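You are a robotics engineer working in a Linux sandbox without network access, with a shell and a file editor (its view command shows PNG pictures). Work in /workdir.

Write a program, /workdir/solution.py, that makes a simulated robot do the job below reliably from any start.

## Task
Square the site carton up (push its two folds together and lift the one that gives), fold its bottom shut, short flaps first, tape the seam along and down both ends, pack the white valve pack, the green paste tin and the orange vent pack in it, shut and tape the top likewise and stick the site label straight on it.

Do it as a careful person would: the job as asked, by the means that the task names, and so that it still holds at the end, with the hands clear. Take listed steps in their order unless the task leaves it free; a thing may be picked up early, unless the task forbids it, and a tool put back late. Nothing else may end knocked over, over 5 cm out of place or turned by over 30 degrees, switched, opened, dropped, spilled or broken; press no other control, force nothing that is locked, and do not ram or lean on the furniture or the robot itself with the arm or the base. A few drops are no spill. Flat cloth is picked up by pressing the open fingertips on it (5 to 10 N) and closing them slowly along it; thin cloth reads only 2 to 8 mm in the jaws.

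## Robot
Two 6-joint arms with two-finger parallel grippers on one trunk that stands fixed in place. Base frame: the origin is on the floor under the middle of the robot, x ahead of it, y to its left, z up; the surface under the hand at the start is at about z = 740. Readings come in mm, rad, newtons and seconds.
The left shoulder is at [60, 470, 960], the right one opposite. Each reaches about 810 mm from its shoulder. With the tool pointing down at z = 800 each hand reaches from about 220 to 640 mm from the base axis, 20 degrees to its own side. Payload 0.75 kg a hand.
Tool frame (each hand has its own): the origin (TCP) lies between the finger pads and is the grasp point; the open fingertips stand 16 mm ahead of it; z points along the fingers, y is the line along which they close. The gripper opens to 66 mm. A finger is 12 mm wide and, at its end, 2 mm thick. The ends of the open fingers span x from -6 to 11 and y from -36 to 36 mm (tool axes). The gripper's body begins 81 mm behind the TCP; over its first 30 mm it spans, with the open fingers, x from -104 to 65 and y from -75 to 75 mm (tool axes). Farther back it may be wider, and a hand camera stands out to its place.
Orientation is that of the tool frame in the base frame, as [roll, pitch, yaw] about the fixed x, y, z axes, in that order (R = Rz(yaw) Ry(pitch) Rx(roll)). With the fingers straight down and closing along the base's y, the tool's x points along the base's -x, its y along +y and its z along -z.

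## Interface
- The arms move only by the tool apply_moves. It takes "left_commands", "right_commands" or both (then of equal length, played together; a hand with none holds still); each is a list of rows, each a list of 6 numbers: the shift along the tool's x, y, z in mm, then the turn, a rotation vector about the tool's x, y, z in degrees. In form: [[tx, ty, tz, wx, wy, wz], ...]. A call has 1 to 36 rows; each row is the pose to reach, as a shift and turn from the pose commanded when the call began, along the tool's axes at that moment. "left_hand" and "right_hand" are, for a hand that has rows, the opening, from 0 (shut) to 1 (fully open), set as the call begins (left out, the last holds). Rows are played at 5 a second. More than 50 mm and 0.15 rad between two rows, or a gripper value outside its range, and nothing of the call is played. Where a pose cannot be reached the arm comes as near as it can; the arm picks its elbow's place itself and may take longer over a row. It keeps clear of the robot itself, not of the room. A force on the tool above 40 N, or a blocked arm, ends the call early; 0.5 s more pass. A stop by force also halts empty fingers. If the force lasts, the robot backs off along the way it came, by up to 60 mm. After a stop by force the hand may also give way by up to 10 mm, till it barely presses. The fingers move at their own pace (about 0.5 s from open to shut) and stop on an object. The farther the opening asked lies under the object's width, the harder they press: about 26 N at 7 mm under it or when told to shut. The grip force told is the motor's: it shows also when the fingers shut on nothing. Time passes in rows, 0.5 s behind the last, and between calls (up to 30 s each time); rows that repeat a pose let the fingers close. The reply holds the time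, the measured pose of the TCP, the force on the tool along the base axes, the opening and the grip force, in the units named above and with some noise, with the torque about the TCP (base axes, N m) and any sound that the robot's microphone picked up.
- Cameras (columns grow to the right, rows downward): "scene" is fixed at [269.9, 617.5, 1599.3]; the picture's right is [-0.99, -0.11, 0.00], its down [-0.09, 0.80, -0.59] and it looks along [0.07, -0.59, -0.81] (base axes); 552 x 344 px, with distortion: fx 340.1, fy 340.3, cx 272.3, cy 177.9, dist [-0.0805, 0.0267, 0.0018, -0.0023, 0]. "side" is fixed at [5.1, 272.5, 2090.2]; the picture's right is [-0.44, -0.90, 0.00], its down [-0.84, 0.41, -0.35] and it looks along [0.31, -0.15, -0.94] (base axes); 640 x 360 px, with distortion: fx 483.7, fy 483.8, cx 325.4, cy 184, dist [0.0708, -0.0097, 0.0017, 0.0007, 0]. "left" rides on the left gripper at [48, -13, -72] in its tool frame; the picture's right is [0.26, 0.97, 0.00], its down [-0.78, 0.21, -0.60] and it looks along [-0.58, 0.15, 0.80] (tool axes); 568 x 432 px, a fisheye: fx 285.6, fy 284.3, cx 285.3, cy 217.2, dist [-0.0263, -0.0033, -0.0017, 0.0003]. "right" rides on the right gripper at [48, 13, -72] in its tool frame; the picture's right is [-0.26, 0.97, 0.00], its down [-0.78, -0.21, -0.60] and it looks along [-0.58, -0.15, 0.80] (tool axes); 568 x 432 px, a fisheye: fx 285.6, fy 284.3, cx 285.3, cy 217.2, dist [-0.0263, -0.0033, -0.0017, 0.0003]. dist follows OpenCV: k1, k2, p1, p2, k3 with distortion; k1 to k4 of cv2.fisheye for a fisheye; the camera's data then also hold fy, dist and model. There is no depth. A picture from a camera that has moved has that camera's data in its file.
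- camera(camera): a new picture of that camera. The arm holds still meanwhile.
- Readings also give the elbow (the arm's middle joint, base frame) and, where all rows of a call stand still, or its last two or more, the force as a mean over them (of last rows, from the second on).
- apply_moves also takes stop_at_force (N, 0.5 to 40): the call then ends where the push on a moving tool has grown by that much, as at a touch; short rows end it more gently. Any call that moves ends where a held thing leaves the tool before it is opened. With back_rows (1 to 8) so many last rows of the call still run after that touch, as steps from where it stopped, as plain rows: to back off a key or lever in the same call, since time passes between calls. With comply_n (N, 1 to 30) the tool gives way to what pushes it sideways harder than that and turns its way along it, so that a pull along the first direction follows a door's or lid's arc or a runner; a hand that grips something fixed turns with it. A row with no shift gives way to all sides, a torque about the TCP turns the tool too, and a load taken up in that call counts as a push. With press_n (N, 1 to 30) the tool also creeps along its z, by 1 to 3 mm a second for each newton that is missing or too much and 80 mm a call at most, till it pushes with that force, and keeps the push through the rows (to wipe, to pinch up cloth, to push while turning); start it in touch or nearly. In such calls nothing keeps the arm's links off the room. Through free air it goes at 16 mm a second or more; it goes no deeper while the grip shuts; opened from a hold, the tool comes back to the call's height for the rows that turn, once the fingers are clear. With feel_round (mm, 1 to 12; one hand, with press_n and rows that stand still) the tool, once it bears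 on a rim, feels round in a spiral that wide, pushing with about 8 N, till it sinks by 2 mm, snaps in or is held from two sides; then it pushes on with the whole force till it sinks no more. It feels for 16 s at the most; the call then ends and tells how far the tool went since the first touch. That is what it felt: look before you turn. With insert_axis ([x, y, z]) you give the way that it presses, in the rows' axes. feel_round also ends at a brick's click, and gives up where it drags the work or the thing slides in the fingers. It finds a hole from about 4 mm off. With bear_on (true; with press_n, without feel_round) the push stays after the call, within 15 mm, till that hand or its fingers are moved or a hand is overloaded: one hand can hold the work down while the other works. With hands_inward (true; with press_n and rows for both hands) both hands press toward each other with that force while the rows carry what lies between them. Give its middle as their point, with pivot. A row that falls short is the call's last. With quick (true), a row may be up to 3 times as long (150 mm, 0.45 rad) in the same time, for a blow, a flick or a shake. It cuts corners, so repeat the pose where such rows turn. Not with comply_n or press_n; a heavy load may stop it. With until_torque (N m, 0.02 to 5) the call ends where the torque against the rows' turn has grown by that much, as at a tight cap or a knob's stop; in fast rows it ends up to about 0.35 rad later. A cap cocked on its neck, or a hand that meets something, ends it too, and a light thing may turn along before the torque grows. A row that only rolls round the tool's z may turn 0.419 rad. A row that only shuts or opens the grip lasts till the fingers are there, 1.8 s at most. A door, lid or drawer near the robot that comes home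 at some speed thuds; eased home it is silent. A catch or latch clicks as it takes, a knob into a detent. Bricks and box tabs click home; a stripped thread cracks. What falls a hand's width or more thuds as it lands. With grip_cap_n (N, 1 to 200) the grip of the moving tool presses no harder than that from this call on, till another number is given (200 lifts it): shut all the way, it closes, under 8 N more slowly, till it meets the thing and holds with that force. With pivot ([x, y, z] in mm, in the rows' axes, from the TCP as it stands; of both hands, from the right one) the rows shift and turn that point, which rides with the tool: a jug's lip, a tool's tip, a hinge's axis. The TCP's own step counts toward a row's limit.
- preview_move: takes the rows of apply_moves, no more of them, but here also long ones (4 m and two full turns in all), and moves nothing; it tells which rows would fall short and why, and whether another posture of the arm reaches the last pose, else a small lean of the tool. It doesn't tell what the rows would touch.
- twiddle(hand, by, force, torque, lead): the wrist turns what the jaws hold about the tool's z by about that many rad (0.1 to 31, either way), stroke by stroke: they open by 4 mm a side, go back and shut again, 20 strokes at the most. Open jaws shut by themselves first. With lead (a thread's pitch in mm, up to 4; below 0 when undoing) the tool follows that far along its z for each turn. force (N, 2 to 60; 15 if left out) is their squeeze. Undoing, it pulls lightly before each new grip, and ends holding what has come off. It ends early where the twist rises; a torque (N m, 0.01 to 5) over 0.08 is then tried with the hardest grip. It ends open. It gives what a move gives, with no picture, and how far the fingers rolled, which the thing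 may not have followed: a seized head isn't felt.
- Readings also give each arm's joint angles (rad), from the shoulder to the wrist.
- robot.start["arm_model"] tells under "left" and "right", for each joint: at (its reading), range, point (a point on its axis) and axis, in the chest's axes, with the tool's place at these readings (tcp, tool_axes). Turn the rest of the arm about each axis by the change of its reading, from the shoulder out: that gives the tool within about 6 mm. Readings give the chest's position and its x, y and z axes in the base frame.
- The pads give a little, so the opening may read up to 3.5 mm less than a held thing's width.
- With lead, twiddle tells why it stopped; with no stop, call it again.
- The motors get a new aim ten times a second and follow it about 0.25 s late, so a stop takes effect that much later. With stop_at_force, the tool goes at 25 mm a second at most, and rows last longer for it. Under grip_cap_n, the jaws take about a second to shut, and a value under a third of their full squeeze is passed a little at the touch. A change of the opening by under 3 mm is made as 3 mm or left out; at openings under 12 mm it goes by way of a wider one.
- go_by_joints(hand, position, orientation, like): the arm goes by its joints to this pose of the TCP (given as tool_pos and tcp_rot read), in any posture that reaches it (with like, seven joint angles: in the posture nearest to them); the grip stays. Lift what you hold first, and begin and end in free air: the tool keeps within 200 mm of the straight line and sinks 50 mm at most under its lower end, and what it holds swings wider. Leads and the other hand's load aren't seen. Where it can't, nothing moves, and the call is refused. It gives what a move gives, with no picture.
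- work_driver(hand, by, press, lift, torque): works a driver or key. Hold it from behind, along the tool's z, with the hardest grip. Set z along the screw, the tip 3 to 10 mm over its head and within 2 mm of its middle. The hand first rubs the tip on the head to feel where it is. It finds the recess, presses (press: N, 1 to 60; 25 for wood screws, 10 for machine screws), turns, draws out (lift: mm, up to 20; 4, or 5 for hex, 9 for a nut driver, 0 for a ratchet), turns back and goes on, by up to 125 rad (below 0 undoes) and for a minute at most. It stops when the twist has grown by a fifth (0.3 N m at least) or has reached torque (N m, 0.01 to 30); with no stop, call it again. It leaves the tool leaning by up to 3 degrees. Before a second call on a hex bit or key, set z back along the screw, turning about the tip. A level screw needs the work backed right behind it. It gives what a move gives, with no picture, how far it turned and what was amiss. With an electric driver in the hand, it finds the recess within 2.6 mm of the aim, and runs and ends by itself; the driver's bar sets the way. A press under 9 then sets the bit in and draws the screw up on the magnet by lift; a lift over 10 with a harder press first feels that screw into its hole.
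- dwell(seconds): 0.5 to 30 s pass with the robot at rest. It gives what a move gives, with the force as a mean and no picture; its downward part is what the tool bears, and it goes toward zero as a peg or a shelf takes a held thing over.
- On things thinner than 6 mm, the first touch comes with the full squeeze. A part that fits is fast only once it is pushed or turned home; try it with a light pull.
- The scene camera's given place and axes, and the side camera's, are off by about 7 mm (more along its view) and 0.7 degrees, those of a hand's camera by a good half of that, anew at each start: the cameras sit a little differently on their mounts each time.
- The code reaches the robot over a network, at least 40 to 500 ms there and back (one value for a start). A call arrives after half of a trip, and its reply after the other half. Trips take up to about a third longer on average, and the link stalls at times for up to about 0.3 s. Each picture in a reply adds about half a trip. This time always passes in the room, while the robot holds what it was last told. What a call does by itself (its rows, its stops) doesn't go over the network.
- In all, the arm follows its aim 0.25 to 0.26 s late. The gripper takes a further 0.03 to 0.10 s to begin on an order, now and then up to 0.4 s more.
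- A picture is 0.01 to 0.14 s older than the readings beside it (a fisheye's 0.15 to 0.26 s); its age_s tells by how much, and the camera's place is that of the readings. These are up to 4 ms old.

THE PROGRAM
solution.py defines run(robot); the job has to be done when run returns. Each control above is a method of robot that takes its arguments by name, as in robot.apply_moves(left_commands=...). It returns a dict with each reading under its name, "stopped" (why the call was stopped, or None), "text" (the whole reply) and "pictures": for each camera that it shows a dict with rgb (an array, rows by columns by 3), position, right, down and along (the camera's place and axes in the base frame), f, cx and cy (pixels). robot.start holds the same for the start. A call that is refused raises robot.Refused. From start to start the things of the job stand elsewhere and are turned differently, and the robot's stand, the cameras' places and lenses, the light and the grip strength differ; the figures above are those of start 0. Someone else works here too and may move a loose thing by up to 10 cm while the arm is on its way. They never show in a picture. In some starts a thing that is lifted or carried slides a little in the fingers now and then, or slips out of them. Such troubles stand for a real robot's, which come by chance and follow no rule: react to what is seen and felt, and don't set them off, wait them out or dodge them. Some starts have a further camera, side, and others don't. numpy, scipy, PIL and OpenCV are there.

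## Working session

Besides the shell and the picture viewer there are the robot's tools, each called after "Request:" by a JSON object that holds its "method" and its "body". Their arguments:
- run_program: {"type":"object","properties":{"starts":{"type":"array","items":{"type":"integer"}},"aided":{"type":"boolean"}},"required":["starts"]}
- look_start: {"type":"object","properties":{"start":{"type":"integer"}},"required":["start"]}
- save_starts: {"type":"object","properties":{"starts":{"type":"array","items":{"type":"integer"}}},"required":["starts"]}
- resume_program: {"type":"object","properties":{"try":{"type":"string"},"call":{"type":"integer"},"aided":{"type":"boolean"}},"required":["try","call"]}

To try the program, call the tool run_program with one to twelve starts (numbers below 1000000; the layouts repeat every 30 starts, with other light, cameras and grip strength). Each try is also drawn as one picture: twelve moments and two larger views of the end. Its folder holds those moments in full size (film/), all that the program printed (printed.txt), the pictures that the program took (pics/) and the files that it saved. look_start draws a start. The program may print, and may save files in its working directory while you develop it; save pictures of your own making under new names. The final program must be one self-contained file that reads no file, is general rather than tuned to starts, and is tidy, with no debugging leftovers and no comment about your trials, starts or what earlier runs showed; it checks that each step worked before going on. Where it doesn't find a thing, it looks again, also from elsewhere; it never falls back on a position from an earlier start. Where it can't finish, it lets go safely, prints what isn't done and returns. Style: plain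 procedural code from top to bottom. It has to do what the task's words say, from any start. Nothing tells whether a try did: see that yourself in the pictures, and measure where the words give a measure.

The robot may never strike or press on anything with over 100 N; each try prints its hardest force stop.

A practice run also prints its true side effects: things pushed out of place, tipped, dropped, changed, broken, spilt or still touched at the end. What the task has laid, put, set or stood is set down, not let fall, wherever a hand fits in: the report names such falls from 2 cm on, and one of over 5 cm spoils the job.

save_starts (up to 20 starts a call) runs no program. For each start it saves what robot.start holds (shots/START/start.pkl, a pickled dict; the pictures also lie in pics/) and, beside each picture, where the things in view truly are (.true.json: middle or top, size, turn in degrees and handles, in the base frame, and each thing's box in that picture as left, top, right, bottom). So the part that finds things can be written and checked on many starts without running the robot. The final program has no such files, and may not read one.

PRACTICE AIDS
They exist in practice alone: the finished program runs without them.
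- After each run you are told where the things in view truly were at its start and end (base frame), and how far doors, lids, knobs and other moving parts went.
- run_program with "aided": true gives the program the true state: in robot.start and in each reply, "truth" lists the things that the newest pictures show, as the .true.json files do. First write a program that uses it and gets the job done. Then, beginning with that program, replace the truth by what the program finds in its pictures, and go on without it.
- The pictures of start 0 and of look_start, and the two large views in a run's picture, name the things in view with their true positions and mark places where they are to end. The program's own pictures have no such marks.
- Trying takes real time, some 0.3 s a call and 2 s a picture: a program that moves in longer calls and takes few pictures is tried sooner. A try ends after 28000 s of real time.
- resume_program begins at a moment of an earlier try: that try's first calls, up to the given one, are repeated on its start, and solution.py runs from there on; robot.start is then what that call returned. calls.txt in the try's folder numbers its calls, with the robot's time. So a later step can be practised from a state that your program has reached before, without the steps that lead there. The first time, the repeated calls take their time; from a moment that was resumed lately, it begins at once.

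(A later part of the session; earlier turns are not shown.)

```bash
cd /workdir && cat src/j_square.py
```

```text
# ---------------------------------------------------------------- squaring the carton and standing it up

def drag_flat(places, alongs):
    """Lead the flat carton through some places under the open fingertips of one hand or both."""
    ways = {hand: plan_press(hand, places, options)[1] for hand, options in alongs.items()}
    flat = "flat carton" in S["at"]
    for hand, way in ways.items():
        travel(hand, shifted(way[0], (110 if flat else 180) * Z), then=way * (len(ways) == 1),
               width=66 if len(ways) == 1 else 58)
    if flat and not still_there("flat carton", R):
        raise Trouble("the flat carton is no longer where it was")
    press = {hand: -8 * Z for hand in ways}
    follow({hand: [shifted(way[0], 12 * Z)] for hand, way in ways.items()}, 90)
    follow({hand: way[:1] for hand, way in ways.items()}, 30, push={hand: 0 * Z for hand in ways})
    bear(press)
    follow({hand: way[1:] for hand, way in ways.items()}, 45, push=press)
    follow({hand: [shifted(way[-1], (way[-1] - tool(hand))[:3, 3] * [1, 1, 0])] for hand, way in ways.items()},
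           30, push=press)
    for hand in ways:
        S["aim"][hand] = joints(hand)
    bear({hand: 0 * Z for hand in ways})
    follow({hand: [shifted(tool(hand), 50 * Z)] for hand in ways}, 70)
    note("flat carton", places[-1])


def plan_squaring(F, K, skip):
    """The flat carton's way to a place where it can be squared: slid there, or slid, turned and slid again."""
    rating, (G,) = plan_flat(F, K, skip)
    plans = [(rating + 4, [G])]
    for by in np.array([-70, -80, -60]) - yaw_of(F) if rating < 12 else ():
        first, (P,) = plan_turn(F, by, skip)
        Q = turning(P, by)[-1]
        second, (G,) = plan_flat(Q, K, skip)
        plans.append((min(first + 5, second), [P, Q, G]))
    return max(plans, key=lambda plan: plan[0])[1]


def prepare_squaring():
    """Clear the goods and the gun out of the way, and bring the flat carton to where it has room."""
    loose = {*MOVABLE, "tape gun"}
    for attempt in range(8):
        K = S["work"] = plan_work(STILTS, loose)
        zones = [block(placed(K[0, 3] - 10, K[1, 3] + 15, 0), [420, 400, 400]), block(plan_packing(loose), [290, 240, 400])]
        F = see("flat carton")
        way = [F] if rate_flat(F, K, loose) > 12 - 2 * attempt else plan_squaring(F, K, loose)
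        swept = [between(a, b, t) for a, b in zip([F] + way, way) for t in (0.25, 0.5, 0.75, 1) if way[0] is not F]
        fixed = make_room(zones + [block(W, [410, 290, 400]) for W in swept]
                          + [block(way[-1], [670, 290, 400], [-35, 0, 0])])
        if loose & fixed:
            loose -= fixed
        elif way[0] is F:
            return
        elif len(way) > 1 and np.hypot(*(way[0] - F)[:2, 3]) < 20:
            drag_flat([between(F, way[1], t) for t in np.linspace(0, 1, 5)], {L: (-120, -150), R: (100,)})
        elif np.hypot(*(way[0] - F)[:2, 3]) > 3:
            drag_flat([F, way[0]], {R: (0, 40, 80)})
    raise Trouble("the flat carton could not be brought to a place with room to square it")


def note_opened():
    """The carton may be flat no longer: till it is seen again, it is taken to have sprung half open."""
    del S["room"]["flat carton"]
    note_carton(lying(front_wall(S["at"].pop("flat carton")), 28))


def open_fold(rise):
    """Push the flat carton's folds together and lift the right one; let go again if it does not give."""
    B = front_wall(S["at"]["flat carton"])
    stop = plan_stop(B)[1]
    travel(L, shifted(stop_finger(B, *stop, 14), 90 * Z), width=0)
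    travel(R, shifted(fold_push(B, 2, 14), 90 * Z), width=24)
    if not still_there("flat carton", R):
        raise Trouble("the flat carton is no longer where it was")
    B = front_wall(S["at"]["flat carton"])
    floor = {L: stop_finger(B, *stop, 12), R: fold_push(B, 2, 34, 1.1 - fold_line(2)[2])}
    follow({hand: [shifted(T, 8 * Z)] for hand, T in floor.items()}, 70)
    follow({hand: [shifted(T, -3 * Z)] for hand, T in floor.items()}, 15, push={hand: -1.5 * Z for hand in SIDE})
    low = {hand: np.clip((tool(hand) - T)[2, 3], -4, 4) for hand, T in floor.items()}

    def right(angle, back=0.0):
        return fold_push(B, angle, back, rise + low[R])

    def squeeze(newtons):
        return {L: newtons * B[:3, 0] - 1.5 * Z, R: -newtons * B[:3, 0]}

    note_opened()
    follow({R: [shifted(right(2, 30), 12 * Z)]}, 40)
    follow({R: [shifted(right(2, 8), 3 * Z)]}, 30)
    follow({L: [shifted(stop_finger(B, *stop), low[L] * Z)], R: [right(2)]}, 15, push=squeeze(1))
    bear(squeeze(6))
    follow({R: [right(11)]}, 25, push=squeeze(6))
    for share in (0.5, 0.67, 0.84, 1):
        bear(squeeze(share * hardest_squeeze(B)), 5)
    follow({R: [right(20), right(35)]}, 30, push=squeeze(9))
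    spans = [np.linalg.norm(at(tool(R), TIP) - at(tool(L), TIP)),
             np.linalg.norm(at(right(35), TIP) - at(stop_finger(B, *stop), TIP))]
    if abs(spans[0] - spans[1] + 5) > 13:
        follow({R: [right(20), right(2)]}, 30, push=squeeze(5))
        bear(squeeze(0))
        follow({L: [floor[L], shifted(floor[L], 60 * Z)], R: [right(2, 12), shifted(right(2, 12), 60 * Z)]}, 60)
        return
    follow({R: [right(a) for a in (45, 57, 69, 80)]}, 45, push=squeeze(3))
    follow({R: [right(a) for a in (67, 54, 41, 28)]}, 45, push=squeeze(0))
    follow({L: [floor[L], shifted(floor[L], 60 * Z)], R: [right(28, 20), backed(right(28, 20), 50)]}, 60)


def fold_over():
    """Take the raised fold between the right fingers and bring it so far over that the tube springs back square."""
    box = S["carton"]
    start, B = box["shear"] + 90, lying_on(box)
    stop = plan_stop(B, tilts=(47, 43, 39, 35), way=UNDER_WALL)[1]
    backing = [stop_finger(B, *stop, *step) for step in UNDER_WALL]
    travel(L, backing[0], then=backing, width=0)
    follow({L: backing[1:]}, 50)
    travel(R, fold_fork(B, start, 45), width=24)
    follow({R: [fold_fork(B, start, 8)]}, 40)
    way = np.linspace(start, max(start, stop[0] + 55), 7)  # till the left wall comes up to the left gripper's body
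    follow({R: [fold_fork(B, a, b) for a, b in zip(way, (4, 3, 2, 1, 0, 0, 0))]}, 40, push={R: -2 * B[:3, 0] - 2 * Z})
    newtons = 15 if start < 60 else 8  # downward, so that stiff creases do not shove the tube's floor away along the bench
    bear({R: -newtons * (Z + 0.15 * B[:3, 0])})
    follow({L: backing[-2::-1]}, 70)
    follow({R: [fold_fork(B, a) for a in np.linspace(way[-1], 108, 4)[1:]]}, 25, push={R: -(newtons - 1) * Z})
    note_carton(lying(B, 108))
    travel(L, PARKED, width=66)
    seen, share = fit_carton(S["carton"], peer(L, at(B, 75 * Z), 400) + [look(R)], 20)
    farthest = 138 if share > 0.5 and seen["shear"] > 4 else 108
    follow({R: [fold_fork(B, a) for a in np.linspace(108, farthest, 4)]}, 40, push={R: -4 * Z})
    follow({R: [fold_fork(B, a) for a in np.linspace(farthest, farthest - 42, 7)[1:]]}, 40, push={R: -2 * Z})
    withdraw(R, 30, 40, 50)
    note_carton(lying(B, farthest - 48))


def square_up():
    """Open the flat carton into a tube, and fold that over till it stays square."""
    for _ in range(14):
        if "flat carton" in S["at"]:
            S["pushes"] = S.get("pushes", 0) + 1
            if S["pushes"] > 1:
                prepare_squaring()
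            open_fold((2.7, 1.2, 0.0, 1.8)[S["pushes"] % 4])
            continue
        B = lying_on(S["carton"])
        box = see_carton(S["carton"], play_mm=20, others=[lying(B, angle) for angle in (2, 15, 28, 60, 90)])
        if box["shear"] > -5 - 5 * S.get("overfolds", 0):
            return
        F = placed(*at(lying_on(box), 75 * X)[:2], yaw_of(box["K"]))
        if box["shear"] < -80:
            del S["room"]["carton"], S["carton"]
            note("flat carton", F)
        elif plan_stop(lying_on(box))[0] < 4:
            drag_flat([F, *plan_flat(F, S["work"], CARTON)[1]], {R: (0, 40, 80)})
            note_opened()
        else:
            fold_over()
            S["overfolds"] = min(S.get("overfolds", 0) + 1, 3)
    raise Trouble("the carton could not be squared up")


def stand_up():
    """Take the lying tube by its upper near flap and the wall behind that, and stand it with that end up."""
    box = tube = S.setdefault("tube", S["carton"])
    for k in range(4):
        if k or S["mishaps"]:
            box = see_carton(S["carton"], others=[carton(S["work"]), tube])
        if box["K"][2, 2] > 0.5:
            return
        carry_carton(box, *raising_way(box, S["work"], *plan_raising(box, S["work"])[1]))
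    raise Trouble("the carton does not stand")


def pinch(hand):
    if not 1.2 < set_grip(hand, 0, 4, grip_cap_n=200) < 7:
        raise Trouble("the carton's flap was missed")


def carry_carton(box, entry, carrying, leaving):
    travel(R, entry[0], then=entry + carrying + leaving, width=36)
    settle(R, entry[0])
    follow({R: entry[1:]}, 50)
    pinch(R)
    carry(R, np.zeros((0, 4)))
    follow({R: carrying[:-2]}, 90)
    follow({R: carrying[-2:]}, 35, push={R: -1 * Z})
    set_grip(R, 30)
    carry(R)
    note_carton(dict(box, K=carrying[-1] @ inv(entry[-1]) @ box["K"]))
    follow({R: leaving}, 70)


def carry_by_edges(poses, newtons):
    """Squeeze the carton between both hands by two upright edges, and take it through some poses."""
    def squeeze(K, newtons, down=0.0):
        return {hand: -s * newtons * K[:3, :3] @ DIAGONAL - down * Z for hand, s in SIDE.items()}

    ways = {hand: plan_edge(hand, poses)[1] for hand in SIDE}
    for hand, way in ways.items():
        travel(hand, way[0], width=66)
    follow({hand: way[1:2] for hand, way in ways.items()}, 40, push=squeeze(poses[0], 0))
    bear(squeeze(poses[0], newtons), 5)
    for hand in SIDE:
        carry(hand, np.zeros((0, 4)))
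    for k in range(1, len(poses)):
        follow({hand: [way[k + 1]] for hand, way in ways.items()}, 90 if k < len(poses) - 1 else 30,
               push=squeeze(poses[k], newtons))
    for hand in SIDE:
        carry(hand)
    bear(squeeze(poses[-1], newtons / 2, 3))
    bear(squeeze(poses[-1], 0), 5)
    follow({hand: way[-1:] for hand, way in ways.items()}, 50)


def place_carton(rate, seen=False):
    """See that the standing carton is at a place that is rated well, or else take it toward the work place."""
    for attempt in range(4):
        box = S["carton"] if seen and attempt == 0 else see_carton(S["carton"])
        off = gap(box["K"], S["work"])
        if rate(box["K"]) > 15 - 5 * attempt or np.hypot(*off[:2]) < 7 and abs(off[5]) < 2.5:
            return box
        rating, way = plan_shift(box, S["work"])
        if rating > 0:
            carry_carton(box, *way)
            continue
        rating, (poses,) = choose(lambda poses: min(plan_edge(hand, poses)[0] for hand in SIDE),
                                  [(shifting(box["K"], between(box["K"], S["work"], t)),) for t in (1, 0.7, 0.4)], 5)
        if rating < 0:
            break
        carry_by_edges(poses, 12 if max(min(box["upper"]), min(box["lower"])) > 80 else 4)
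        note_carton(dict(box, K=poses[-1]))
    if rate(S["carton"]["K"]) < 0:
        raise Trouble("the carton could not be put in place")
    return see_carton(S["carton"])


# ---------------------------------------------------------------- turning the carton over

def turn_over():
    """Roll the carton over between both hands, onto its taped end."""
    if "ways up" in S and min(see_carton(S["carton"], play_mm=22, others=S["ways up"])["lower"]) > 80:
        return
    box = place_carton(lambda K: plan_flip(K)[0] + 10, seen=True)
    poses = flipping(box["K"], *plan_flip(box["K"])[1])
    S["ways up"] = [box, carton(upright(poses[-1]), OPEN, SHUT)]
    carry_by_edges(poses, 15)
    see_carton(S["ways up"][1], play_mm=22, flaps=(12, 12, 12, 12))
```

```bash
cd /workdir && cat src/c_carton.py src/d_sight.py src/h_look.py
```

```text
# ---------------------------------------------------------------- the carton's shape

LENGTH, WIDTH, HEIGHT, BOARD, FLAP = 227.0, 157.0, 105.5, 3.5, 76.0
STILTS = 51.0 + FLAP  # height of the carton's middle when it stands on straight flaps
FAR, BACK, NEAR, FRONT = range(4)  # its sides, along +x, +y, -x and -y; FAR and NEAR are the short ones
SIDES = ("far", "back", "near", "front")
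OPEN, SHUT = (0, 0, 0, 0), (90, 90, 90, 90)


def carton(K, upper=OPEN, lower=OPEN, shear=0.0):
    """K is its middle, with x along its length and z toward the upper flaps; flaps count degrees inward."""
    return dict(K=K, upper=np.array(upper, float), lower=np.array(lower, float), shear=shear)


def lying(B, angle, upper=OPEN, lower=OPEN):
    """The carton on its front wall, whose middle is at B, with the short walls raised by an angle."""
    return carton(B @ pose([75 * cosd(angle), 0, BOARD + 75 * sind(angle)], turn(90 * X)), upper, lower, angle - 90)


def lying_on(box):
    """The middle of the wall that a lying carton rests on."""
    return box["K"] @ inv(lying(np.eye(4), box["shear"] + 90)["K"])


def hinge(box, side, end=1):
    """Frame of a flap's crease: x along it, y inward, z along the straight flap."""
    across = rot_z(np.radians(box["shear"])) @ Y
    if side in (FAR, NEAR):
        out, middle, rise = (1 - side) * np.cross(across, Z), (1 - side) * 110 * X, 47.0
    else:
        out, middle, rise = (2 - side) * Y, (2 - side) * 75 * across, 51.0
    return box["K"] @ pose(middle + out * BOARD / 2 + end * rise * Z,
                           np.column_stack([np.cross(-out, end * Z), -out, end * Z]))


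def flap(box, side, angle, end=1):
    """Frame of a flap that is folded inward by an angle."""
    return hinge(box, side, end) @ pose(np.zeros(3), rot_x(-np.radians(angle)))


def carton_parts(box, without=()):
    parts = []
    for side in range(4):
        span, rise = (150, 47) if side in (FAR, NEAR) else (220, 51)
        parts.append(part(hinge(box, side), [span + 2, BOARD, 2 * rise + 2], "card", [0, 0, -rise]))
        parts += [part(flap(box, side, box[name][side], end), [span - 4, BOARD, FLAP], "card", [0, 0, FLAP / 2])
                  for end, name in ((1, "upper"), (-1, "lower")) if end < 0 or side not in without]
    return parts


def outline(parts, spacing=30.0):
    """Balls along the edges of some flat parts."""
    balls = []
    for T, _, half, _ in parts:
        steps = [np.linspace(-h, h, int(2 * h / spacing) + 2) if h > 5 else [0.0] for h in half]
        points = lattice(*steps, 2.0)
        balls.append(moved(T, points[(np.abs(points[:, :3]) > half - 1e-6).any(1)]))
    return np.vstack(balls)


# ---------------------------------------------------------------- fitting shapes to pictures

# Ranges of warmth, redness and lightness, each against the bench's own colour.
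COLOURS = {"card": ([0.12, -0.25, -1.7], [1.2, 0.13, 0.6]), "tape": ([0.42, -0.4, -1.5], [1.5, -0.02, 0.8]),
           "orange": ([0.4, -0.12, -1.5], [1.6, 0.4, 0.6]), "green": ([-0.45, -1.5, -1.5], [0.2, -0.25, 0.8]),
           "blue": ([-1.5, -0.3, -1.5], [-0.3, 0.3, 0.6]), "white": ([-0.3, -0.1, 0.2], [-0.03, 0.15, 2.0]),
           "pale": ([-1.2, -0.15, -0.55], [-0.06, 0.2, 2.0]), "slate": ([-0.35, -0.1, -1.8], [-0.07, 0.15, -0.15]),
           "dark": ([-0.4, -0.25, -4.0], [0.3, 0.25, -0.7])}


def tones(view):
    if "tones" not in view:
        logs = np.log((view["rgb"].astype(np.float32) + 4) / (S["white"][view["name"]] + 4))
        view["tones"] = (logs @ np.array([[0.64, 0.77, 0], [0.13, -1.41, 1], [-0.77, 0.64, 0]])).astype(np.float32)
    return view["tones"]


def likeness(shades, colour):
    low, high = COLOURS[colour]
    return np.clip(np.minimum(shades - low, high - shades) / [0.08, 0.08, 0.2] + 0.5, 0, 1).prod(-1)


def balance(views):
    """Take each camera's colour of the bench as its neutral."""
    points = grid([360, -600, BENCH], 12 * X, 12 * Y, 25, 78)
    for name in {view["name"] for view in views}:
        seen = np.vstack([shades[inside] for view in views if view["name"] == name
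                          for shades, inside in [sampled(view, points)]]).astype(np.float32)
        seen = seen[(seen.min(1) > 60) & (seen.max(1) < 1.45 * seen.min(1))]
        S["white"][name] = np.median(seen, 0)


def uncovered(view):
    """The pixels that show neither of the arms."""
    if "clear" not in view:
        clear = np.ones(view["rgb"].shape[:2], np.uint8)
        balls = view["arms"]
        near = at(inv(view["place"]), balls[:, :3])
        far = np.linalg.norm(near, axis=1)
        shown = (near[:, 2] > 0.3 * far) & (far > 1.3 * balls[:, 3] + 12)
        sizes = view["f"] * (balls[:, 3] + 3.5) / (far if view["model"] == "fisheye" else near[:, 2] + 1e-6) + 2
        for (u, v), size in zip(project(view, balls[shown, :3]), sizes[shown]):
            cv2.circle(clear, (int(u), int(v)), int(size), 0, -1)
        if view["name"] in SIDE:
            clear = cv2.morphologyEx(clear, cv2.MORPH_OPEN, np.ones((25, 25)))
        view["clear"] = clear
    return view["clear"]


def part(T, size, colour, centre=(0, 0, 0), corners=4):
    """A box, or with more corners a cylinder about z: its frame, its outline, its half size and its colour."""
    a = (np.arange(corners) + 0.5) * 360 / corners
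    ring = np.column_stack([cosd(a), sind(a)]) * (np.sqrt(2) if corners == 4 else 1.01)
    return T @ pose(centre), ring * np.array(size[:2]) / 2, np.array(size, float) / 2, colour


def as_blocks(parts):
    return [(inv(T), half) for T, _, half, _ in parts]


def first_hits(eye, points, blocks):
    """For each block and point: at what share of the way from the eye to the point its ray meets the block."""
    back, half = np.array([b[0] for b in blocks]), np.array([b[1] for b in blocks])[:, None]
    start = (back[:, :3, :3] @ eye + back[:, :3, 3])[:, None]
    way = (points - eye) @ back[:, :3, :3].transpose(0, 2, 1) + 1e-9
    a, b = (-half - start) / way, (half - start) / way
    enter, leave = np.minimum(a, b).max(2), np.maximum(a, b).min(2)
    return np.where((enter < leave) & (enter > 0), enter, np.inf)


def rim_points(parts, eye, spacing, only):
    """Points along the parts' rims as the eye sees them: part numbers, places and directions in each part."""
    out = []
    for k in range(len(parts)) if only is None else [only]:
        T, ring, half, _ = parts[k]
        e = at(inv(T), eye)
        along = np.roll(ring, -1, 0) - ring
        facing = along[:, 1] * (e[0] - ring[:, 0]) > along[:, 0] * (e[1] - ring[:, 1])
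        rims = [(np.r_[ring[i], z], np.r_[along[i], 0]) for z in (-half[2], half[2])
                for i in np.flatnonzero(facing != ((e[2] - z) * z > 0))]
        rims += [(np.r_[ring[i], -half[2]], 2 * half[2] * Z) for i in np.flatnonzero(facing != np.roll(facing, 1))]
        for start, way in rims:
            count = round(np.linalg.norm(way) / spacing + 0.2)
            out += [(k, *(start + way * (i + 0.5) / count), *way) for i in range(count)]
    out = np.array(out).reshape(-1, 7)
    return out[:, 0].astype(int), out[:, 1:4], out[:, 4:]


def carried(parts, index, local):
    frames = np.array([p[0] for p in parts])[index]
    return np.einsum("nij,nj->ni", frames[:, :3, :3], local) + frames[:, :3, 3]


def rim_profiles(parts, view, others, reach, spacing, only=None):
    """How much like a rim the picture looks at each step across the visible rims of some parts, or of only one."""
    eye = view["place"][:3, 3]
    index, local, along = rim_points(parts, eye, spacing, only)
    points = carried(parts, index, local)
    outward = np.cross(carried(parts, index, local + along) - points, points - eye)
    outward /= np.linalg.norm(outward, axis=1)[:, None] + 1e-9
    outward *= np.sign((outward * (points - carried(parts, index, 0 * local))).sum(1))[:, None]
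    hits = first_hits(eye, points + 3 * outward, as_blocks(parts) + others)
    hits[index, np.arange(len(index))] = np.inf
    pixels = project(view, points)
    keep = (hits.min(0) > 1.004) & in_picture(view, pixels, reach + 3) & (points[:, 2] > BENCH - 3)
    if not keep.any():
        return None
    index, local, pixels, hits = index[keep], local[keep], pixels[keep], hits[:len(parts), keep]
    run = project(view, carried(parts, index, local + 0.01 * along[keep])) - pixels
    run /= np.linalg.norm(run, axis=1)[:, None] + 1e-9
    normal = run[:, ::-1] * [1, -1]
    normal *= np.sign((normal * (project(view, (points + outward)[keep]) - pixels)).sum(1))[:, None]
    line = pixels[:, None] + np.arange(-reach - 2.5, reach + 3)[None, :, None] * normal[:, None]
    shades = sum(cv2.remap(tones(view), *(line + side * run[:, None]).astype(np.float32).transpose(2, 0, 1),
                           cv2.INTER_LINEAR) for side in (-1.5, -0.5, 0.5, 1.5)) / 4
    clear = cv2.remap(uncovered(view), *line.astype(np.float32).transpose(2, 0, 1), cv2.INTER_NEAREST)
    colours = np.array([p[3] for p in parts])
    like = np.zeros(clear.shape)
    for colour in set(colours[index]):
        like[colours[index] == colour] = likeness(shades[colours[index] == colour], colour)
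    change = shades[:, 3:-2] - shades[:, 2:-3] + 0.5 * (shades[:, 4:-1] - shades[:, 1:-4])
    step = np.linalg.norm(change * [2, 2, 1], axis=2)
    inner, outer = (like[:, :-5] + like[:, 1:-4]) / 2, (like[:, 4:-1] + like[:, 5:]) / 2
    free = ~(np.isfinite(hits) & (colours[:, None] == colours[index])).any(0)
    gate = np.where(free[:, None], 0.15 + 0.15 * inner + 0.7 * np.maximum(inner - outer, 0), 0.5 * inner)
    seen = (clear[:, :-5] & clear[:, 5:]) > 0
    shown = seen[:, reach]
    return dict(index=index[shown], local=local[shown], pixels=pixels[shown], normal=normal[shown], free=free[shown],
                step=step[shown], score=(gate * step / (step + 0.15) * seen)[shown])


def fit(shape, guess, spread, views, skip=(), doubt=15.0, spacing=12.0):
    """Adjust the numbers of a shape till its rims lie on those in the pictures.

    Returns the numbers, the share of the outline that was found, and how far each number may be off."""
    guess, spread = np.array(guess, float), np.array(spread, float)
    numbers, others, found, sure = guess.copy(), room(("bench", "stand", *skip)), 0.0, np.diag(spread ** -2.0)
    for span in [d for d in (doubt, doubt, doubt / 2, doubt / 4) if d > 4] + [3.0, 3.0]:
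        parts, rows = shape(numbers), []
        nudged = [shape(numbers + d) for d in np.eye(len(numbers)) * 0.05]
        for view in views:
            scale = view["f"] / np.linalg.norm(parts[0][0][:3, 3] - view["place"][:3, 3])
            reach = int(np.clip(span * scale, 3, 30))
            rim = rim_profiles(parts, view, others, reach, spacing)
            if not rim or not len(rim["index"]):
                continue
            n, step = np.arange(len(rim["index"])), rim["step"]
            peak = (step >= np.roll(step, 1, 1)) & (step >= np.roll(step, -1, 1))
            peak[:, [0, -1]] = False
            score = rim["score"] * peak * np.exp(-0.5 * np.linspace(-1, 1, 2 * reach + 1) ** 2)
            best = np.clip(score.argmax(1), 1, 2 * reach - 1)
            a, b, c = (step[n, best + i] for i in (-1, 0, 1))
            miss = best - reach + np.clip(0.5 * (a - c) / (a - 2 * b + c - 1e-9), -0.5, 0.5)
            slope = [((project(view, carried(p, rim["index"], rim["local"])) - rim["pixels"]) * rim["normal"]).sum(1) * 20
                     for p in nudged]
            noise = np.hypot(0.6, 0.8 * scale)
            rows.append(np.column_stack([miss / noise, score[n, best], rim["free"], np.full(len(n), reach / noise / 3),
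                                         np.array(slope).T / noise]))
        if not rows:
            return numbers, 0.0, spread
        rows = np.vstack(rows)
        miss, strength, free, wide, slope = *rows[:, :4].T, rows[:, 4:]
        change = np.zeros(len(numbers))
        for tighten in (3, 2, 1, 1, 1):
            weight = 0.3 * strength / (1 + ((miss - slope @ change) / (tighten * wide)) ** 2) ** 2
            sure = slope.T @ (slope * weight[:, None]) + np.diag(spread ** -2.0)
            change = np.linalg.solve(sure, slope.T @ (miss * weight) + (guess - numbers) / spread ** 2)
        numbers = numbers + change
        found = (free * (strength > 0.25) * (np.abs(miss - slope @ change) < 2)).sum() / (free.sum() + 3)
    return numbers, found, np.sqrt(np.diag(np.linalg.inv(sure)))


# ---------------------------------------------------------------- looking again

def aimed(hand, target, way, roll):
    """The tool pose whose camera sees a point past the fingers, at the end of a way from it."""
    rotation = axes(way, x=-Z) @ turn(roll * Z) @ turn(17 * Y)
    return pose(target - way - rotation @ S["mount"][hand][:3, 3], rotation)


def first_sight(hand, poses):
    """A list with one picture, from the first of some poses that has room; an empty one if none has."""
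    beside = arm_balls(other(hand), S["aim"][other(hand)])
    rating, (T,) = choose(lambda T: margin(hand, [T], (), 66, beside), ((T,) for T in poses), 35)
    if rating < 10:
        return []
    travel(hand, T, width=66)
    return [look(hand)]


def peer(hand, target, away=380.0, bearing=0.0):
    """Look at a point from some way off; the bearing counts from the arm's own."""
    heading = bearing + np.degrees(np.arctan2(*(target - SHOULDER[hand][:3, 3])[1::-1]))
    options = product((0, 60, 130), (0, 20, -20, 40, -40), (55, 45, 65, 35), (0, 50, -50))
    return first_sight(hand, (aimed(hand, target, (away + farther) * turn((heading + aside) * Z) @ turn(slope * Y) @ X, roll)
                              for farther, aside, slope, roll in options))


def see(name, hands=(L, R)):
    """Find a thing anew, near where it last was: first from close by, then from farther off and from other sides."""
    for away, bearing in ((300, 0), (420, 35), (480, -35)):
        target = at(S["at"][name], 30 * Z)
        views = [view for hand in hands for view in peer(hand, target, away + 100 * (name == "flat carton"), bearing)]
        if views and find(name, views, S["at"][name], 150 if away < 450 else 300):
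            return S["at"][name]
    raise Trouble(f"the {name} was not found again")


def search(name):
    """Look for a thing that has fallen: round the place where it fell, and then all along the bench."""
    fell = S["at"][name]
    for target in [fell[:3, 3]] + [np.array([S["edge"] + 190, y, BENCH]) for y in
                                   sorted(range(-650, 500, 280), key=lambda y: abs(y - fell[1, 3]))]:
        hands = [hand for hand in SIDE if abs(target[1] - SHOULDER[hand][1, 3]) < 750]
        views = [view for hand in hands for bearing in (-25, 25) for view in peer(hand, target, 450, bearing)]
        if views and find(name, views, pose(target), 260):
            views += [view for hand in hands for view in peer(hand, at(S["at"][name], 30 * Z), 320)]
            if find(name, views, S["at"][name], 80):
                return S["at"][name]
    raise Trouble(f"the {name} has fallen and was not found again")


def still_there(name, hand):
    """Whether a last look from close by shows a thing where it was seen; small differences are taken over."""
    T = S["at"][name]
    numbers, share, _ = fit(lambda p: shape(name, placed(*p)), [*T[:2, 3], yaw_of(T)],
                            [5, 5, 0.01 if is_round(name) else 3], [look(hand)], [name], 8, 8)
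    if share < 0.35 or np.hypot(*(numbers[:2] - T[:2, 3])) > 12:
        return False
    note(name, placed(*numbers))
    return True


def note_carton(box):
    S["carton"], S["room"]["carton"] = box, as_blocks(carton_parts(box))
    return box


def fit_carton(box, views, play_mm=15.0, flaps=(10, 10, 10, 10)):
    """Fit the carton to some pictures, where it may have moved by some mm and its upper flaps by some degrees."""
    K = shifted(box["K"], (BENCH - min(T[2, 3] - np.abs(T[2, :3]) @ half for T, _, half, _ in carton_parts(box))) * Z)
    flaps = np.where(box["upper"] == 90, 0, flaps)

    def varied(p):
        shear = box["shear"] + p[4]
        sink = 75 * (cosd(shear) - cosd(box["shear"])) * (K[2, 2] < 0.5)
        return carton(shifted(turned(K, K[:3, 3], p[3] * Z), p[:3] + sink * Z),
                      box["upper"] + p[5:9] * (flaps > 0), box["lower"] + p[9:], shear)

    loose = np.where(box["lower"] < 60, 6.0, 0.01)
    spread = [play_mm, play_mm, 1.0, play_mm / 2, 8.0 if loose.min() > 1 else 0.01, *np.maximum(flaps, 1e-6), *loose]
    numbers, share, _ = fit(lambda p: carton_parts(varied(p)), np.zeros(13), spread, views, CARTON, play_mm)
    return varied(numbers), share


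def swing_flaps(box, views):
    """The carton with each upper flap at the angle, out of all, at which the pictures show its rims best.

    Its side rims count less than its tip, as those of the neighbouring flaps can pass for them."""
    def evidence(side, angle):
        parts = carton_parts(dict(box, upper=np.where(np.arange(4) == side, angle, box["upper"])))
        rims = [rim_profiles(parts, view, things, 3, 10, 3 * side + 1) for view in views]
        return sum((rim["score"].max(1) - np.where(rim["free"], 0.3, 0.15))
                   @ np.where(rim["local"][:, 2] > FLAP / 2 - 1, 1, 0.4) for rim in rims if rim)

    box, things = dict(box, upper=box["upper"].copy()), room(("bench", "stand", *CARTON))
    for side in (BACK, FRONT, FAR, NEAR):
        score, angle = max((evidence(side, angle), angle) for angle in range(-30, 88, 3))
        if score > evidence(side, box["upper"][side]) + 2:
            box["upper"][side] = angle
    return box


def sweep_for_carton(box, views):
    """Fits of the carton that start from the likeliest places around where it last was."""
    K, lies = box["K"], box["K"][2, 2] < 0.5
    size = (LENGTH, 2 * STILTS) if lies else (LENGTH, WIDTH)
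    top = WIDTH * np.array([-sind(box["shear"]), 0, cosd(box["shear"])]) if lies else (K[2, 3] - BENCH + 50) * Z
    slices = [((*size, 1), "card", share * top - top[0] / 2 * X, 4) for share in (0, 0.5, 1)]
    places = spot(slices, views, K[:3, 3], np.full(2, 170), list(yaw_of(K) + np.arange(-48, 49, 8)))
    return [fit_carton(dict(box, K=pose([x, y, K[2, 3]], turn((yaw - yaw_of(K)) * Z) @ K[:3, :3])), views, 30)
            for _, (x, y, yaw) in places]


def best_fit(fits):
    return max(fits, key=lambda found: found[1])


def see_carton(box, moving=(L, R), play_mm=15.0, flaps=(10, 10, 10, 10), others=()):
    """Look at the carton, which should be about as given, or else like one of some others.

    The hands that are not moving look from where they are; after several mishaps, the others begin from another side."""
    note_carton(box)
    for bearing in np.roll((0, 30, -30), -(S["mishaps"] // 2)):
        views = [view for hand in SIDE for view in (peer(hand, box["K"][:3, 3], 400, bearing * SIDE[hand])
                                                    if hand in moving else [look(hand)])]
        seen, share = best_fit(fit_carton(guess, views, play_mm, flaps) for guess in (box, *others))
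        for guess in (box, *others):
            if share < 0.78:
                tries = [(seen, share), fit_carton(guess, views, 35, flaps)]
                if len(moving) == 2:
                    tries += sweep_for_carton(guess, views)
                seen, share = fit_carton(best_fit(tries)[0], views, 10, flaps)
        if seen["K"][2, 2] > 0.5 and max(seen["upper"][[BACK, FRONT]]) < 40:
            seen, share = best_fit([(seen, share - 0.01), fit_carton(swing_flaps(seen, views), views, 10, flaps)])
        if share > 0.62:
            return note_carton(seen)
    raise Trouble("the carton does not look as it should")
```

```bash
cd /workdir && cat src/g_plans.py src/z_run.py
```

```text
# ---------------------------------------------------------------- planning

CARTON = ("carton", "flat carton")
MOVABLE = CARTON + GOODS


def clearance(box, skip=CARTON):
    """How far a carton would be from the other things."""
    return distance(outline(carton_parts(box)), room(("bench", "stand", *skip)))


UNDER_WALL = ((50, 100), (38, 78), (26, 55), (20, 28), (14, 3), (1, 1.5))  # (back, rise) past a wall that leans over


def plan_stop(B, skip=CARTON, tilts=(35,), way=((14, 55), (14, 28), (14, 0), (0, 0))):
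    """How the left hand can back the carton's fold: it may come close to its joints' limits, but not to the feeder."""
    def rate(*option):
        poses = [stop_finger(B, *option, *step) for step in way]
        return margin(L, poses, ("bench", *skip), 0, extra=[(back, half + 6) for back, half in S["room"]["feeder"]]) + 9

    return choose(rate, product(tilts, (0, -12, 12, -22), (1, -1)))


def rate_fork(B, skip=CARTON):
    return margin(R, [fold_push(B, 2, 34)] + [fold_fork(B, a) for a in (25, 50, 90, 135)], ("bench", *skip), 24) + 7


def raising(box, K):
    """The carton's poses from lying to standing at K. It lands backward, which rights it if it hangs askew."""
    return [shifted(between(box["K"], K, t), rise * Z - ahead * K[:3, 1]) for t, rise, ahead in
            ((0, 25, 0), (0.25, 60, 15), (0.5, 65, 40), (0.75, 70, 65), (1, 65, 85), (1, 28, 50), (1, 8, 17), (1, 0, 0))]


def onto_flap(box, side, *grip):
    """The right hand's way onto an upper flap, leaning a little while the fingers have room for that."""
    pitch = -1 if side == BACK and box["K"][2, 2] > 0.5 else 1
    return [deep_pinch(box, side, *grip, short, pitch * lean) for short, lean in ((108, 20), (68, 16), (38, 7), (-2, 0))]


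def raising_way(box, K, nearer, *grip):
    """The right hand's ways onto the lying carton, with it to K or nearer than that, and off it."""
    K = shifted(K, nearer * np.array([-0.4, -0.9, 0]))
    entry = onto_flap(box, BACK, *grip)
    return entry, [W @ inv(box["K"]) @ entry[-1] for W in raising(box, K)], onto_flap(carton(K), BACK, *grip)[-2::-1]


def plan_raising(box, K, skip=CARTON):
    return choose(lambda *o: margin(R, sum(raising_way(box, K, *o), []), skip, 36),
                  product((0, 30, 60), (0, 30, -30), (10, 0, 20), (1,)))


def plan_pinch(box, skip=CARTON):
    return choose(lambda *o: margin(L, [backed(end_pinch(box, 0, *o), 55)]
                                    + [end_pinch(box, a, *o) for a in (0, 66)], skip, 30),
                  product((20, 12, 28), (-1, 1)))


def plan_near_hold(K, skip=CARTON):
    return choose(lambda *o: margin(L, [on_top(K, -70, 0, 0, *o)], skip, 36), product((45, 55, 65), (1, -1)))


def stroke(pitch):
    """The roller's way along the seam, from the far wall to the near one: x, z and the gun's pitch."""
    x, z = LENGTH / 2 + 12.5, HEIGHT / 2 + 12.5
    return [(x + 15, -12, pitch), (x, z - 14, pitch), (x - 12.5, z, pitch - 7), (13, z, 62), (-66, z, 50), (-106, z, 32),
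            (-x, z - 17, 30), (-x - 25, -12, 28)]


def plan_stroke(K, skip=CARTON):
    def rate(pitch):
        guns = [gun_on(K, *step) for step in stroke(pitch)]
        return min(margin(R, [G @ GUN_GRIP for G in guns], (*skip, "tape gun"), 22),
                   distance(np.vstack([moved(G, GUN_BALLS) for G in guns]), room((*skip, "tape gun"))))

    return choose(rate, product((92, 84, 76)))


def plan_side_hold(K, skip=CARTON):
    guns = [gun_on(K, *step) for step in stroke(92)[3:]]
    passing = np.vstack([moved(G, GUN_BALLS) for G in guns] + [moved(G @ GUN_GRIP, grip_balls(22)) for G in guns])
    return choose(lambda x, *o: margin(L, [on_top(K, x, 55, *o)], skip, 20, passing) + 5,
                  product((0, -25), (-70, -55, -45), (55, 65), (-1, 1)))


def rate_work(K, skip=CARTON):
    """How well the carton's upper end can be folded and taped at a place; the rating stops at the first bad step."""
    box = carton(K)
    steps = (lambda: margin(R, [finger_on(box, side, angle, tilt, 4) for side in (FAR, NEAR)
                                for angle, tilt in ((0, 0), (58, 58), (135, 0))] + [wedge(box, 90)], skip, 34),
             lambda: clearance(carton(K, lower=OPEN if K[2, 3] > BENCH + HEIGHT else SHUT), skip) - 15,
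             lambda: plan_pinch(box, skip)[0], lambda: plan_near_hold(K, skip)[0],
             lambda: plan_stroke(K, skip)[0], lambda: plan_side_hold(K, skip)[0])
    return worst(steps)


def worst(steps):
    least = 999.0
    for step in steps:
        least = min(least, step())
        if least < 0:
            break
    return least


def work_places(height):
    """Places for the standing carton, the handiest first."""
    x = max(395, S["edge"] + 125)
    places = product(np.arange(max(365, S["edge"] + 95), 480, 15), range(-230, -100, 15), (-36, -30, -42))
    return [(placed(*p, BENCH + height),)
            for p in sorted(places, key=lambda p: np.hypot(1.5 * (p[0] - x), p[1] + 160) + 3 * abs(p[2] + 35))]


def front_wall(F):
    return F @ pose(-75 * X)


def flat_balls(F):
    return outline(shape("flat carton", F))


def hardest_squeeze(B):
    return min(22, strength(L, stop_finger(B, 35, 0, 1), B[:3, 0]), strength(R, fold_push(B, 11), B[:3, 0]))


def rate_flat(F, K, skip=CARTON):
    """How well the flat carton can be squared at a place and stood up at K.

    A place where the left hand cannot back the fold from a low angle, and so has to leave it early, is second best."""
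    B = front_wall(F)
    return worst((lambda: 15 + at(F, lattice([-186, 186], [-51], [0], 0)[:, :3])[:, 0].min() - S["edge"],
                  lambda: 4 * (hardest_squeeze(B) - 14),
                  lambda: distance(flat_balls(F), room(("bench", "stand", *skip))), lambda: clearance(lying(B, 135), skip),
                  lambda: plan_stop(B, skip)[0], lambda: rate_fork(B, skip),
                  lambda: max(5, plan_stop(B, skip, (43,), UNDER_WALL)[0] - 5),
                  lambda: min(clearance(carton(W), skip) for W in raising(lying(B, 90), K)[1:6]),
                  lambda: plan_raising(lying(B, 90), K, skip)[0]))


def clear_slide(F, G, skip):
    things = room(("bench", "stand", *skip))
    keep = min(12.0, distance(flat_balls(F), things) - 2)
    return distance(np.vstack([flat_balls(between(F, G, t)) for t in (0.2, 0.4, 0.6, 0.8, 1)]), things) >= keep


def slides(F, nearest=385):
    """Places to slide the flat carton to, the nearest first."""
    shifts = sorted(product(range(-210, 211, 15), repeat=2), key=lambda d: np.hypot(*d))
    return [(shifted(F, [*d, 0]),) for d in shifts if nearest < F[0, 3] + d[0] < 540 and -330 < F[1, 3] + d[1] < -40]


def plan_flat(F, K, skip):
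    """A place to square the flat carton at without turning it."""
    return choose(lambda G: rate_flat(G, K, skip) - np.linalg.norm(G - F) / 50 if clear_slide(F, G, skip) else -99.0,
                  slides(F), 15)


def on_flat(F, hand, along, tilt, heading):
    """Open fingertips on the flat carton; the tool points along a heading, tilted from upright."""
    way = np.array([cosd(heading), sind(heading), 0])
    return tip_at(at(F, [along, 0, 9 + 5 * sind(tilt)]), axes(way * sind(tilt) - Z * cosd(tilt), x=-way))


def plan_press(hand, places, alongs):
    """Poses for a hand that stays on one spot of the flat carton through some places."""
    def way(along, tilt):
        heading = np.degrees(np.arctan2(*(at(places[-1], along * X) - SHOULDER[hand][:3, 3])[1::-1]))
        return [on_flat(F, hand, along, tilt, heading) for F in places]

    rating, option = choose(lambda *o: margin(hand, way(*o), ("bench", *CARTON), 66),
                            ((along, tilt) for tilt in (0, 15, 30) for along in alongs), 12)
    return rating, way(*option)


def turning(F, by):
    return [turned(F, F[:3, 3], by * t * Z) for t in np.linspace(0, 1, 5)]


def plan_turn(F, by, skip):
    """A place where both hands can turn the flat carton."""
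    def rate(G):
        return worst((lambda: distance(np.vstack([flat_balls(W) for W in turning(G, by)]), room(("bench", "stand", *skip))),
                      lambda: 99 if clear_slide(F, G, skip) else -99,
                      lambda: plan_press(L, turning(G, by), (-120, -150))[0],
                      lambda: plan_press(R, turning(G, by), (100,))[0]))

    return choose(rate, slides(F, S["edge"] + 70), 12)


DIAGONAL = unit([LENGTH, -WIDTH, 0])


def flipping(K, spin, x, y):
    """The carton's poses as it is lifted, rolled over about its diagonal above (x, y) and set down there."""
    high = placed(np.clip(x, 390, 425), y, yaw_of(K) + spin, 985)
    rolls = [turned(high, at(high, -20 * Z), a * high[:3, :3] @ DIAGONAL) for a in (0, 45, 90, 135, 180)]
    down = pose([x, y, BENCH + HEIGHT / 2], rolls[-1][:3, :3])
    return [K, shifted(K, 40 * Z)] + rolls + [shifted(down, 45 * Z), down]


def plan_edge(hand, poses, skip=CARTON):
    """A hand's way onto an edge of the carton, along with it and off it; it rolls on the edge as the carton turns over."""
    def way(tilt, sense, skew):
        held = [on_edge(K, SIDE[hand], tilt * share, sense, skew) for K, share in zip(poses, shares)]
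        return [backed(held[0], 50)] + held + [backed(held[-1], 50)]

    shares = [1] * len(poses) if poses[-1][2, 2] > 0 else (1, 1, 0.7, 0.35, 0, -0.35, -0.7, -1, -1)
    rating, option = choose(lambda *o: margin(hand, way(*o), skip, 66), product((35, 25), (-1, 1), (0, -12, 12)))
    return rating, way(*option)


def shifting(K, goal):
    return [K] + [shifted(between(K, goal, t), 6 * Z) for t in (0, 0.33, 0.67, 1)] + [goal]


def upright(K):
    """The same carton's frame with z up and x pointing away from the robot's left."""
    K = K @ spun(180 * X) if K[2, 2] < 0 else K
    return K @ spun(180 * Z) if abs(wrap(yaw_of(K) + 45)) > 90 else K


def plan_flip(K, skip=CARTON):
    def rate(*option):
        poses = flipping(K, *option)
        return worst((lambda: min(clearance(carton(W, SHUT), skip) for W in poses[1:]) - 5,
                      lambda: plan_edge(R, poses, skip)[0], lambda: plan_edge(L, poses, skip)[0],
                      lambda: plan_shift(carton(upright(poses[-1])), placed(*K[:2, 3], -36, BENCH + HEIGHT / 2), skip)[0]))

    options = product((-10, 0, -20, 10), max(400, S["edge"] + 95) + np.array([0, -15, 15]), (-130, -100, -160, -190))
    return choose(rate, sorted(options, key=lambda o: abs(o[0] + 10) + abs(o[2] + 130) / 3))


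def plan_shift(box, K, skip=CARTON):
    """The right hand's ways onto a long flap, with the standing carton to K, and off it."""
    def way(side, *grip):
        entry = onto_flap(box, side, *grip)
        carrying = [W @ inv(box["K"]) @ entry[-1] for W in shifting(box["K"], K)[1:]]
        return entry, carrying, onto_flap(dict(box, K=K), side, *grip)[-2::-1]

    def rate(side, *grip):
        return margin(R, sum(way(side, *grip), []), skip, 36) if abs(box["upper"][side]) < 17 else -99.0

    rating, option = choose(rate, product((FRONT, BACK), (0,), (10, 0), (1, -1)))
    return rating, way(*option)


def peeling(skew):
    """The left hand's way to the label on the feeder and off with it."""
    return [S["at"]["feeder"] @ pose(d) @ label_grip(skew) for d in ([-40, 0, 75], [0, 0, 75], [-40, 0, 81], [-45, 0, 165])]


def plan_label(K, skip=CARTON):
    shut = as_blocks(carton_parts(carton(K, SHUT, SHUT)))
    return choose(lambda skew: min(margin(L, peeling(skew), (*skip, "feeder"), 24, extra=shut),
                                   margin(L, [laying(K, *step, skew) for step in ((-28, 60), (-44, 6), (-100, 30))],
                                          skip, 7)),
                  product((0, 14, -14, 28, -28)))


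def plan_packing(skip):
    """A place for packing, far enough to the right for both hands to reach the bench beside it."""
    def rate(K):
        return min(clearance(carton(K, lower=SHUT), skip) - 10,
                   *(margin(R, stowing(K, name)[0], skip, 50) for name in GOODS))

    places = product((-275, -260, -245, -230), max(455, S["edge"] + 130) + np.array([0, 20, -20]), (-55, -65, -45))
    return choose(rate, [(placed(x, y, yaw, BENCH + HEIGHT / 2),) for y, x, yaw in places])[1][0]


def plan_work(height, skip):
    return choose(lambda K: worst((lambda: rate_work(K, skip), lambda: plan_label(K, skip)[0] if height < HEIGHT else 99)),
                  work_places(height))[1][0]


# ---------------------------------------------------------------- the job

def put_gun_back():
    if "tape gun" in S["fallen"] or np.abs(gap(S["at"]["tape gun"], S["gun home"])).max() > 20:
        take_gun()
        lay_gun(around(S["gun home"]))


def park():
    for hand in SIDE:
        travel(hand, PARKED, width=66)


STEPS = (("look the bench over", take_stock),
         ("make room", prepare_squaring),
         ("square the carton up", square_up),
         ("stand it up", stand_up),
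         ("fold its bottom shut", lambda: shut_end(138)),
         ("tape the bottom", lambda: tape_shut("bottom", 138)),
         ("turn it over", turn_over),
         *((f"pack the {name}", lambda name=name: pack(name)) for name in GOODS),
         ("fold its top shut", lambda: shut_end(130)),
         ("tape the top", lambda: tape_shut("top", 130)),
         ("stick the label on", stick_label),
         ("put the tape gun back", put_gun_back),
         ("clear the hands", park))


def lift_clear(hand):
    """Take a hand away from what it touches: straight up out of the carton, or else back along its fingers."""
    T = tool(hand)
    inside = "carton" in S and (np.abs(at(inv(S["carton"]["K"]) @ T, TIP)) < [105, 70, 50]).all()
    withdraw(hand, *((0, 170) if inside else (70, 60)), 50)


def let_go():
    """After a mishap: stop pushing, put down what is still held, and take both hands clear."""
    if any(S["push"][hand].any() for hand in SIDE):
        bear({hand: 0 * Z for hand in SIDE})
    take_readings(S["robot"].dwell(seconds=1.5))
    for hand in SIDE:
        trust_reading(hand)
    holder, name, taken = S.get("in hand", (None, None, None))
    if holder and opening(holder) < 12:
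        del S["in hand"]
        S["at"][name] = placed(*(tool(holder) @ inv(taken))[:2, 3], 0)
        S["fallen"].add(name)
        holder = None
    for hand in SIDE:
        if hand != holder:
            carry(hand)
            set_grip(hand, min(66, opening(hand) + 24), grip_cap_n=200)
            if np.abs(joints(hand) - PARKED).max() > 0.1:
                lift_clear(hand)
    if holder:
        withdraw(holder, 0, 170 if name in GOODS and "carton" in S else 40)
        if name in GOODS:
            set_back()
        else:
            lay_gun(around(S["at"][name]))
    park()


def gather():
    """Find again what has slipped out of a hand. A gun that cannot be laid right is left, so that other steps can go on."""
    for name in sorted(S["fallen"] & set(GOODS)):
        if "carton" in S and see_carton(S["carton"]) and seen_inside(name):
            S["packed"].add(name)
        else:
            search(name)
        S["fallen"].remove(name)
    if "tape gun" in S["fallen"] and S.setdefault("gun tries", 0) < 3:
        S["gun tries"] += 1
        recover_gun()
        S["gun tries"] = 0


def attempt(step):
    """Do a step; after a mishap, free the hands and begin it anew from what is then seen."""
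    for S["mishaps"] in range(6):
        try:
            gather()
            return step()
        except (Trouble, S["robot"].Refused) as trouble:
            print("Mishap:", trouble)
            for _ in range(3):
                try:
                    let_go()
                    break
                except (Trouble, S["robot"].Refused) as further:
                    print("While letting go:", further)
    raise Trouble("too many mishaps")


def run(robot):
    begin(robot)
    for k, (name, step) in enumerate(STEPS):
        try:
            attempt(step)
        except Trouble:
            print("Not done:", "; ".join(name for name, _ in STEPS[k:]))
            return
    print("Not done for certain: " + "; ".join(S["doubts"]) if S["doubts"] else "The carton is packed, taped and labelled.")
```

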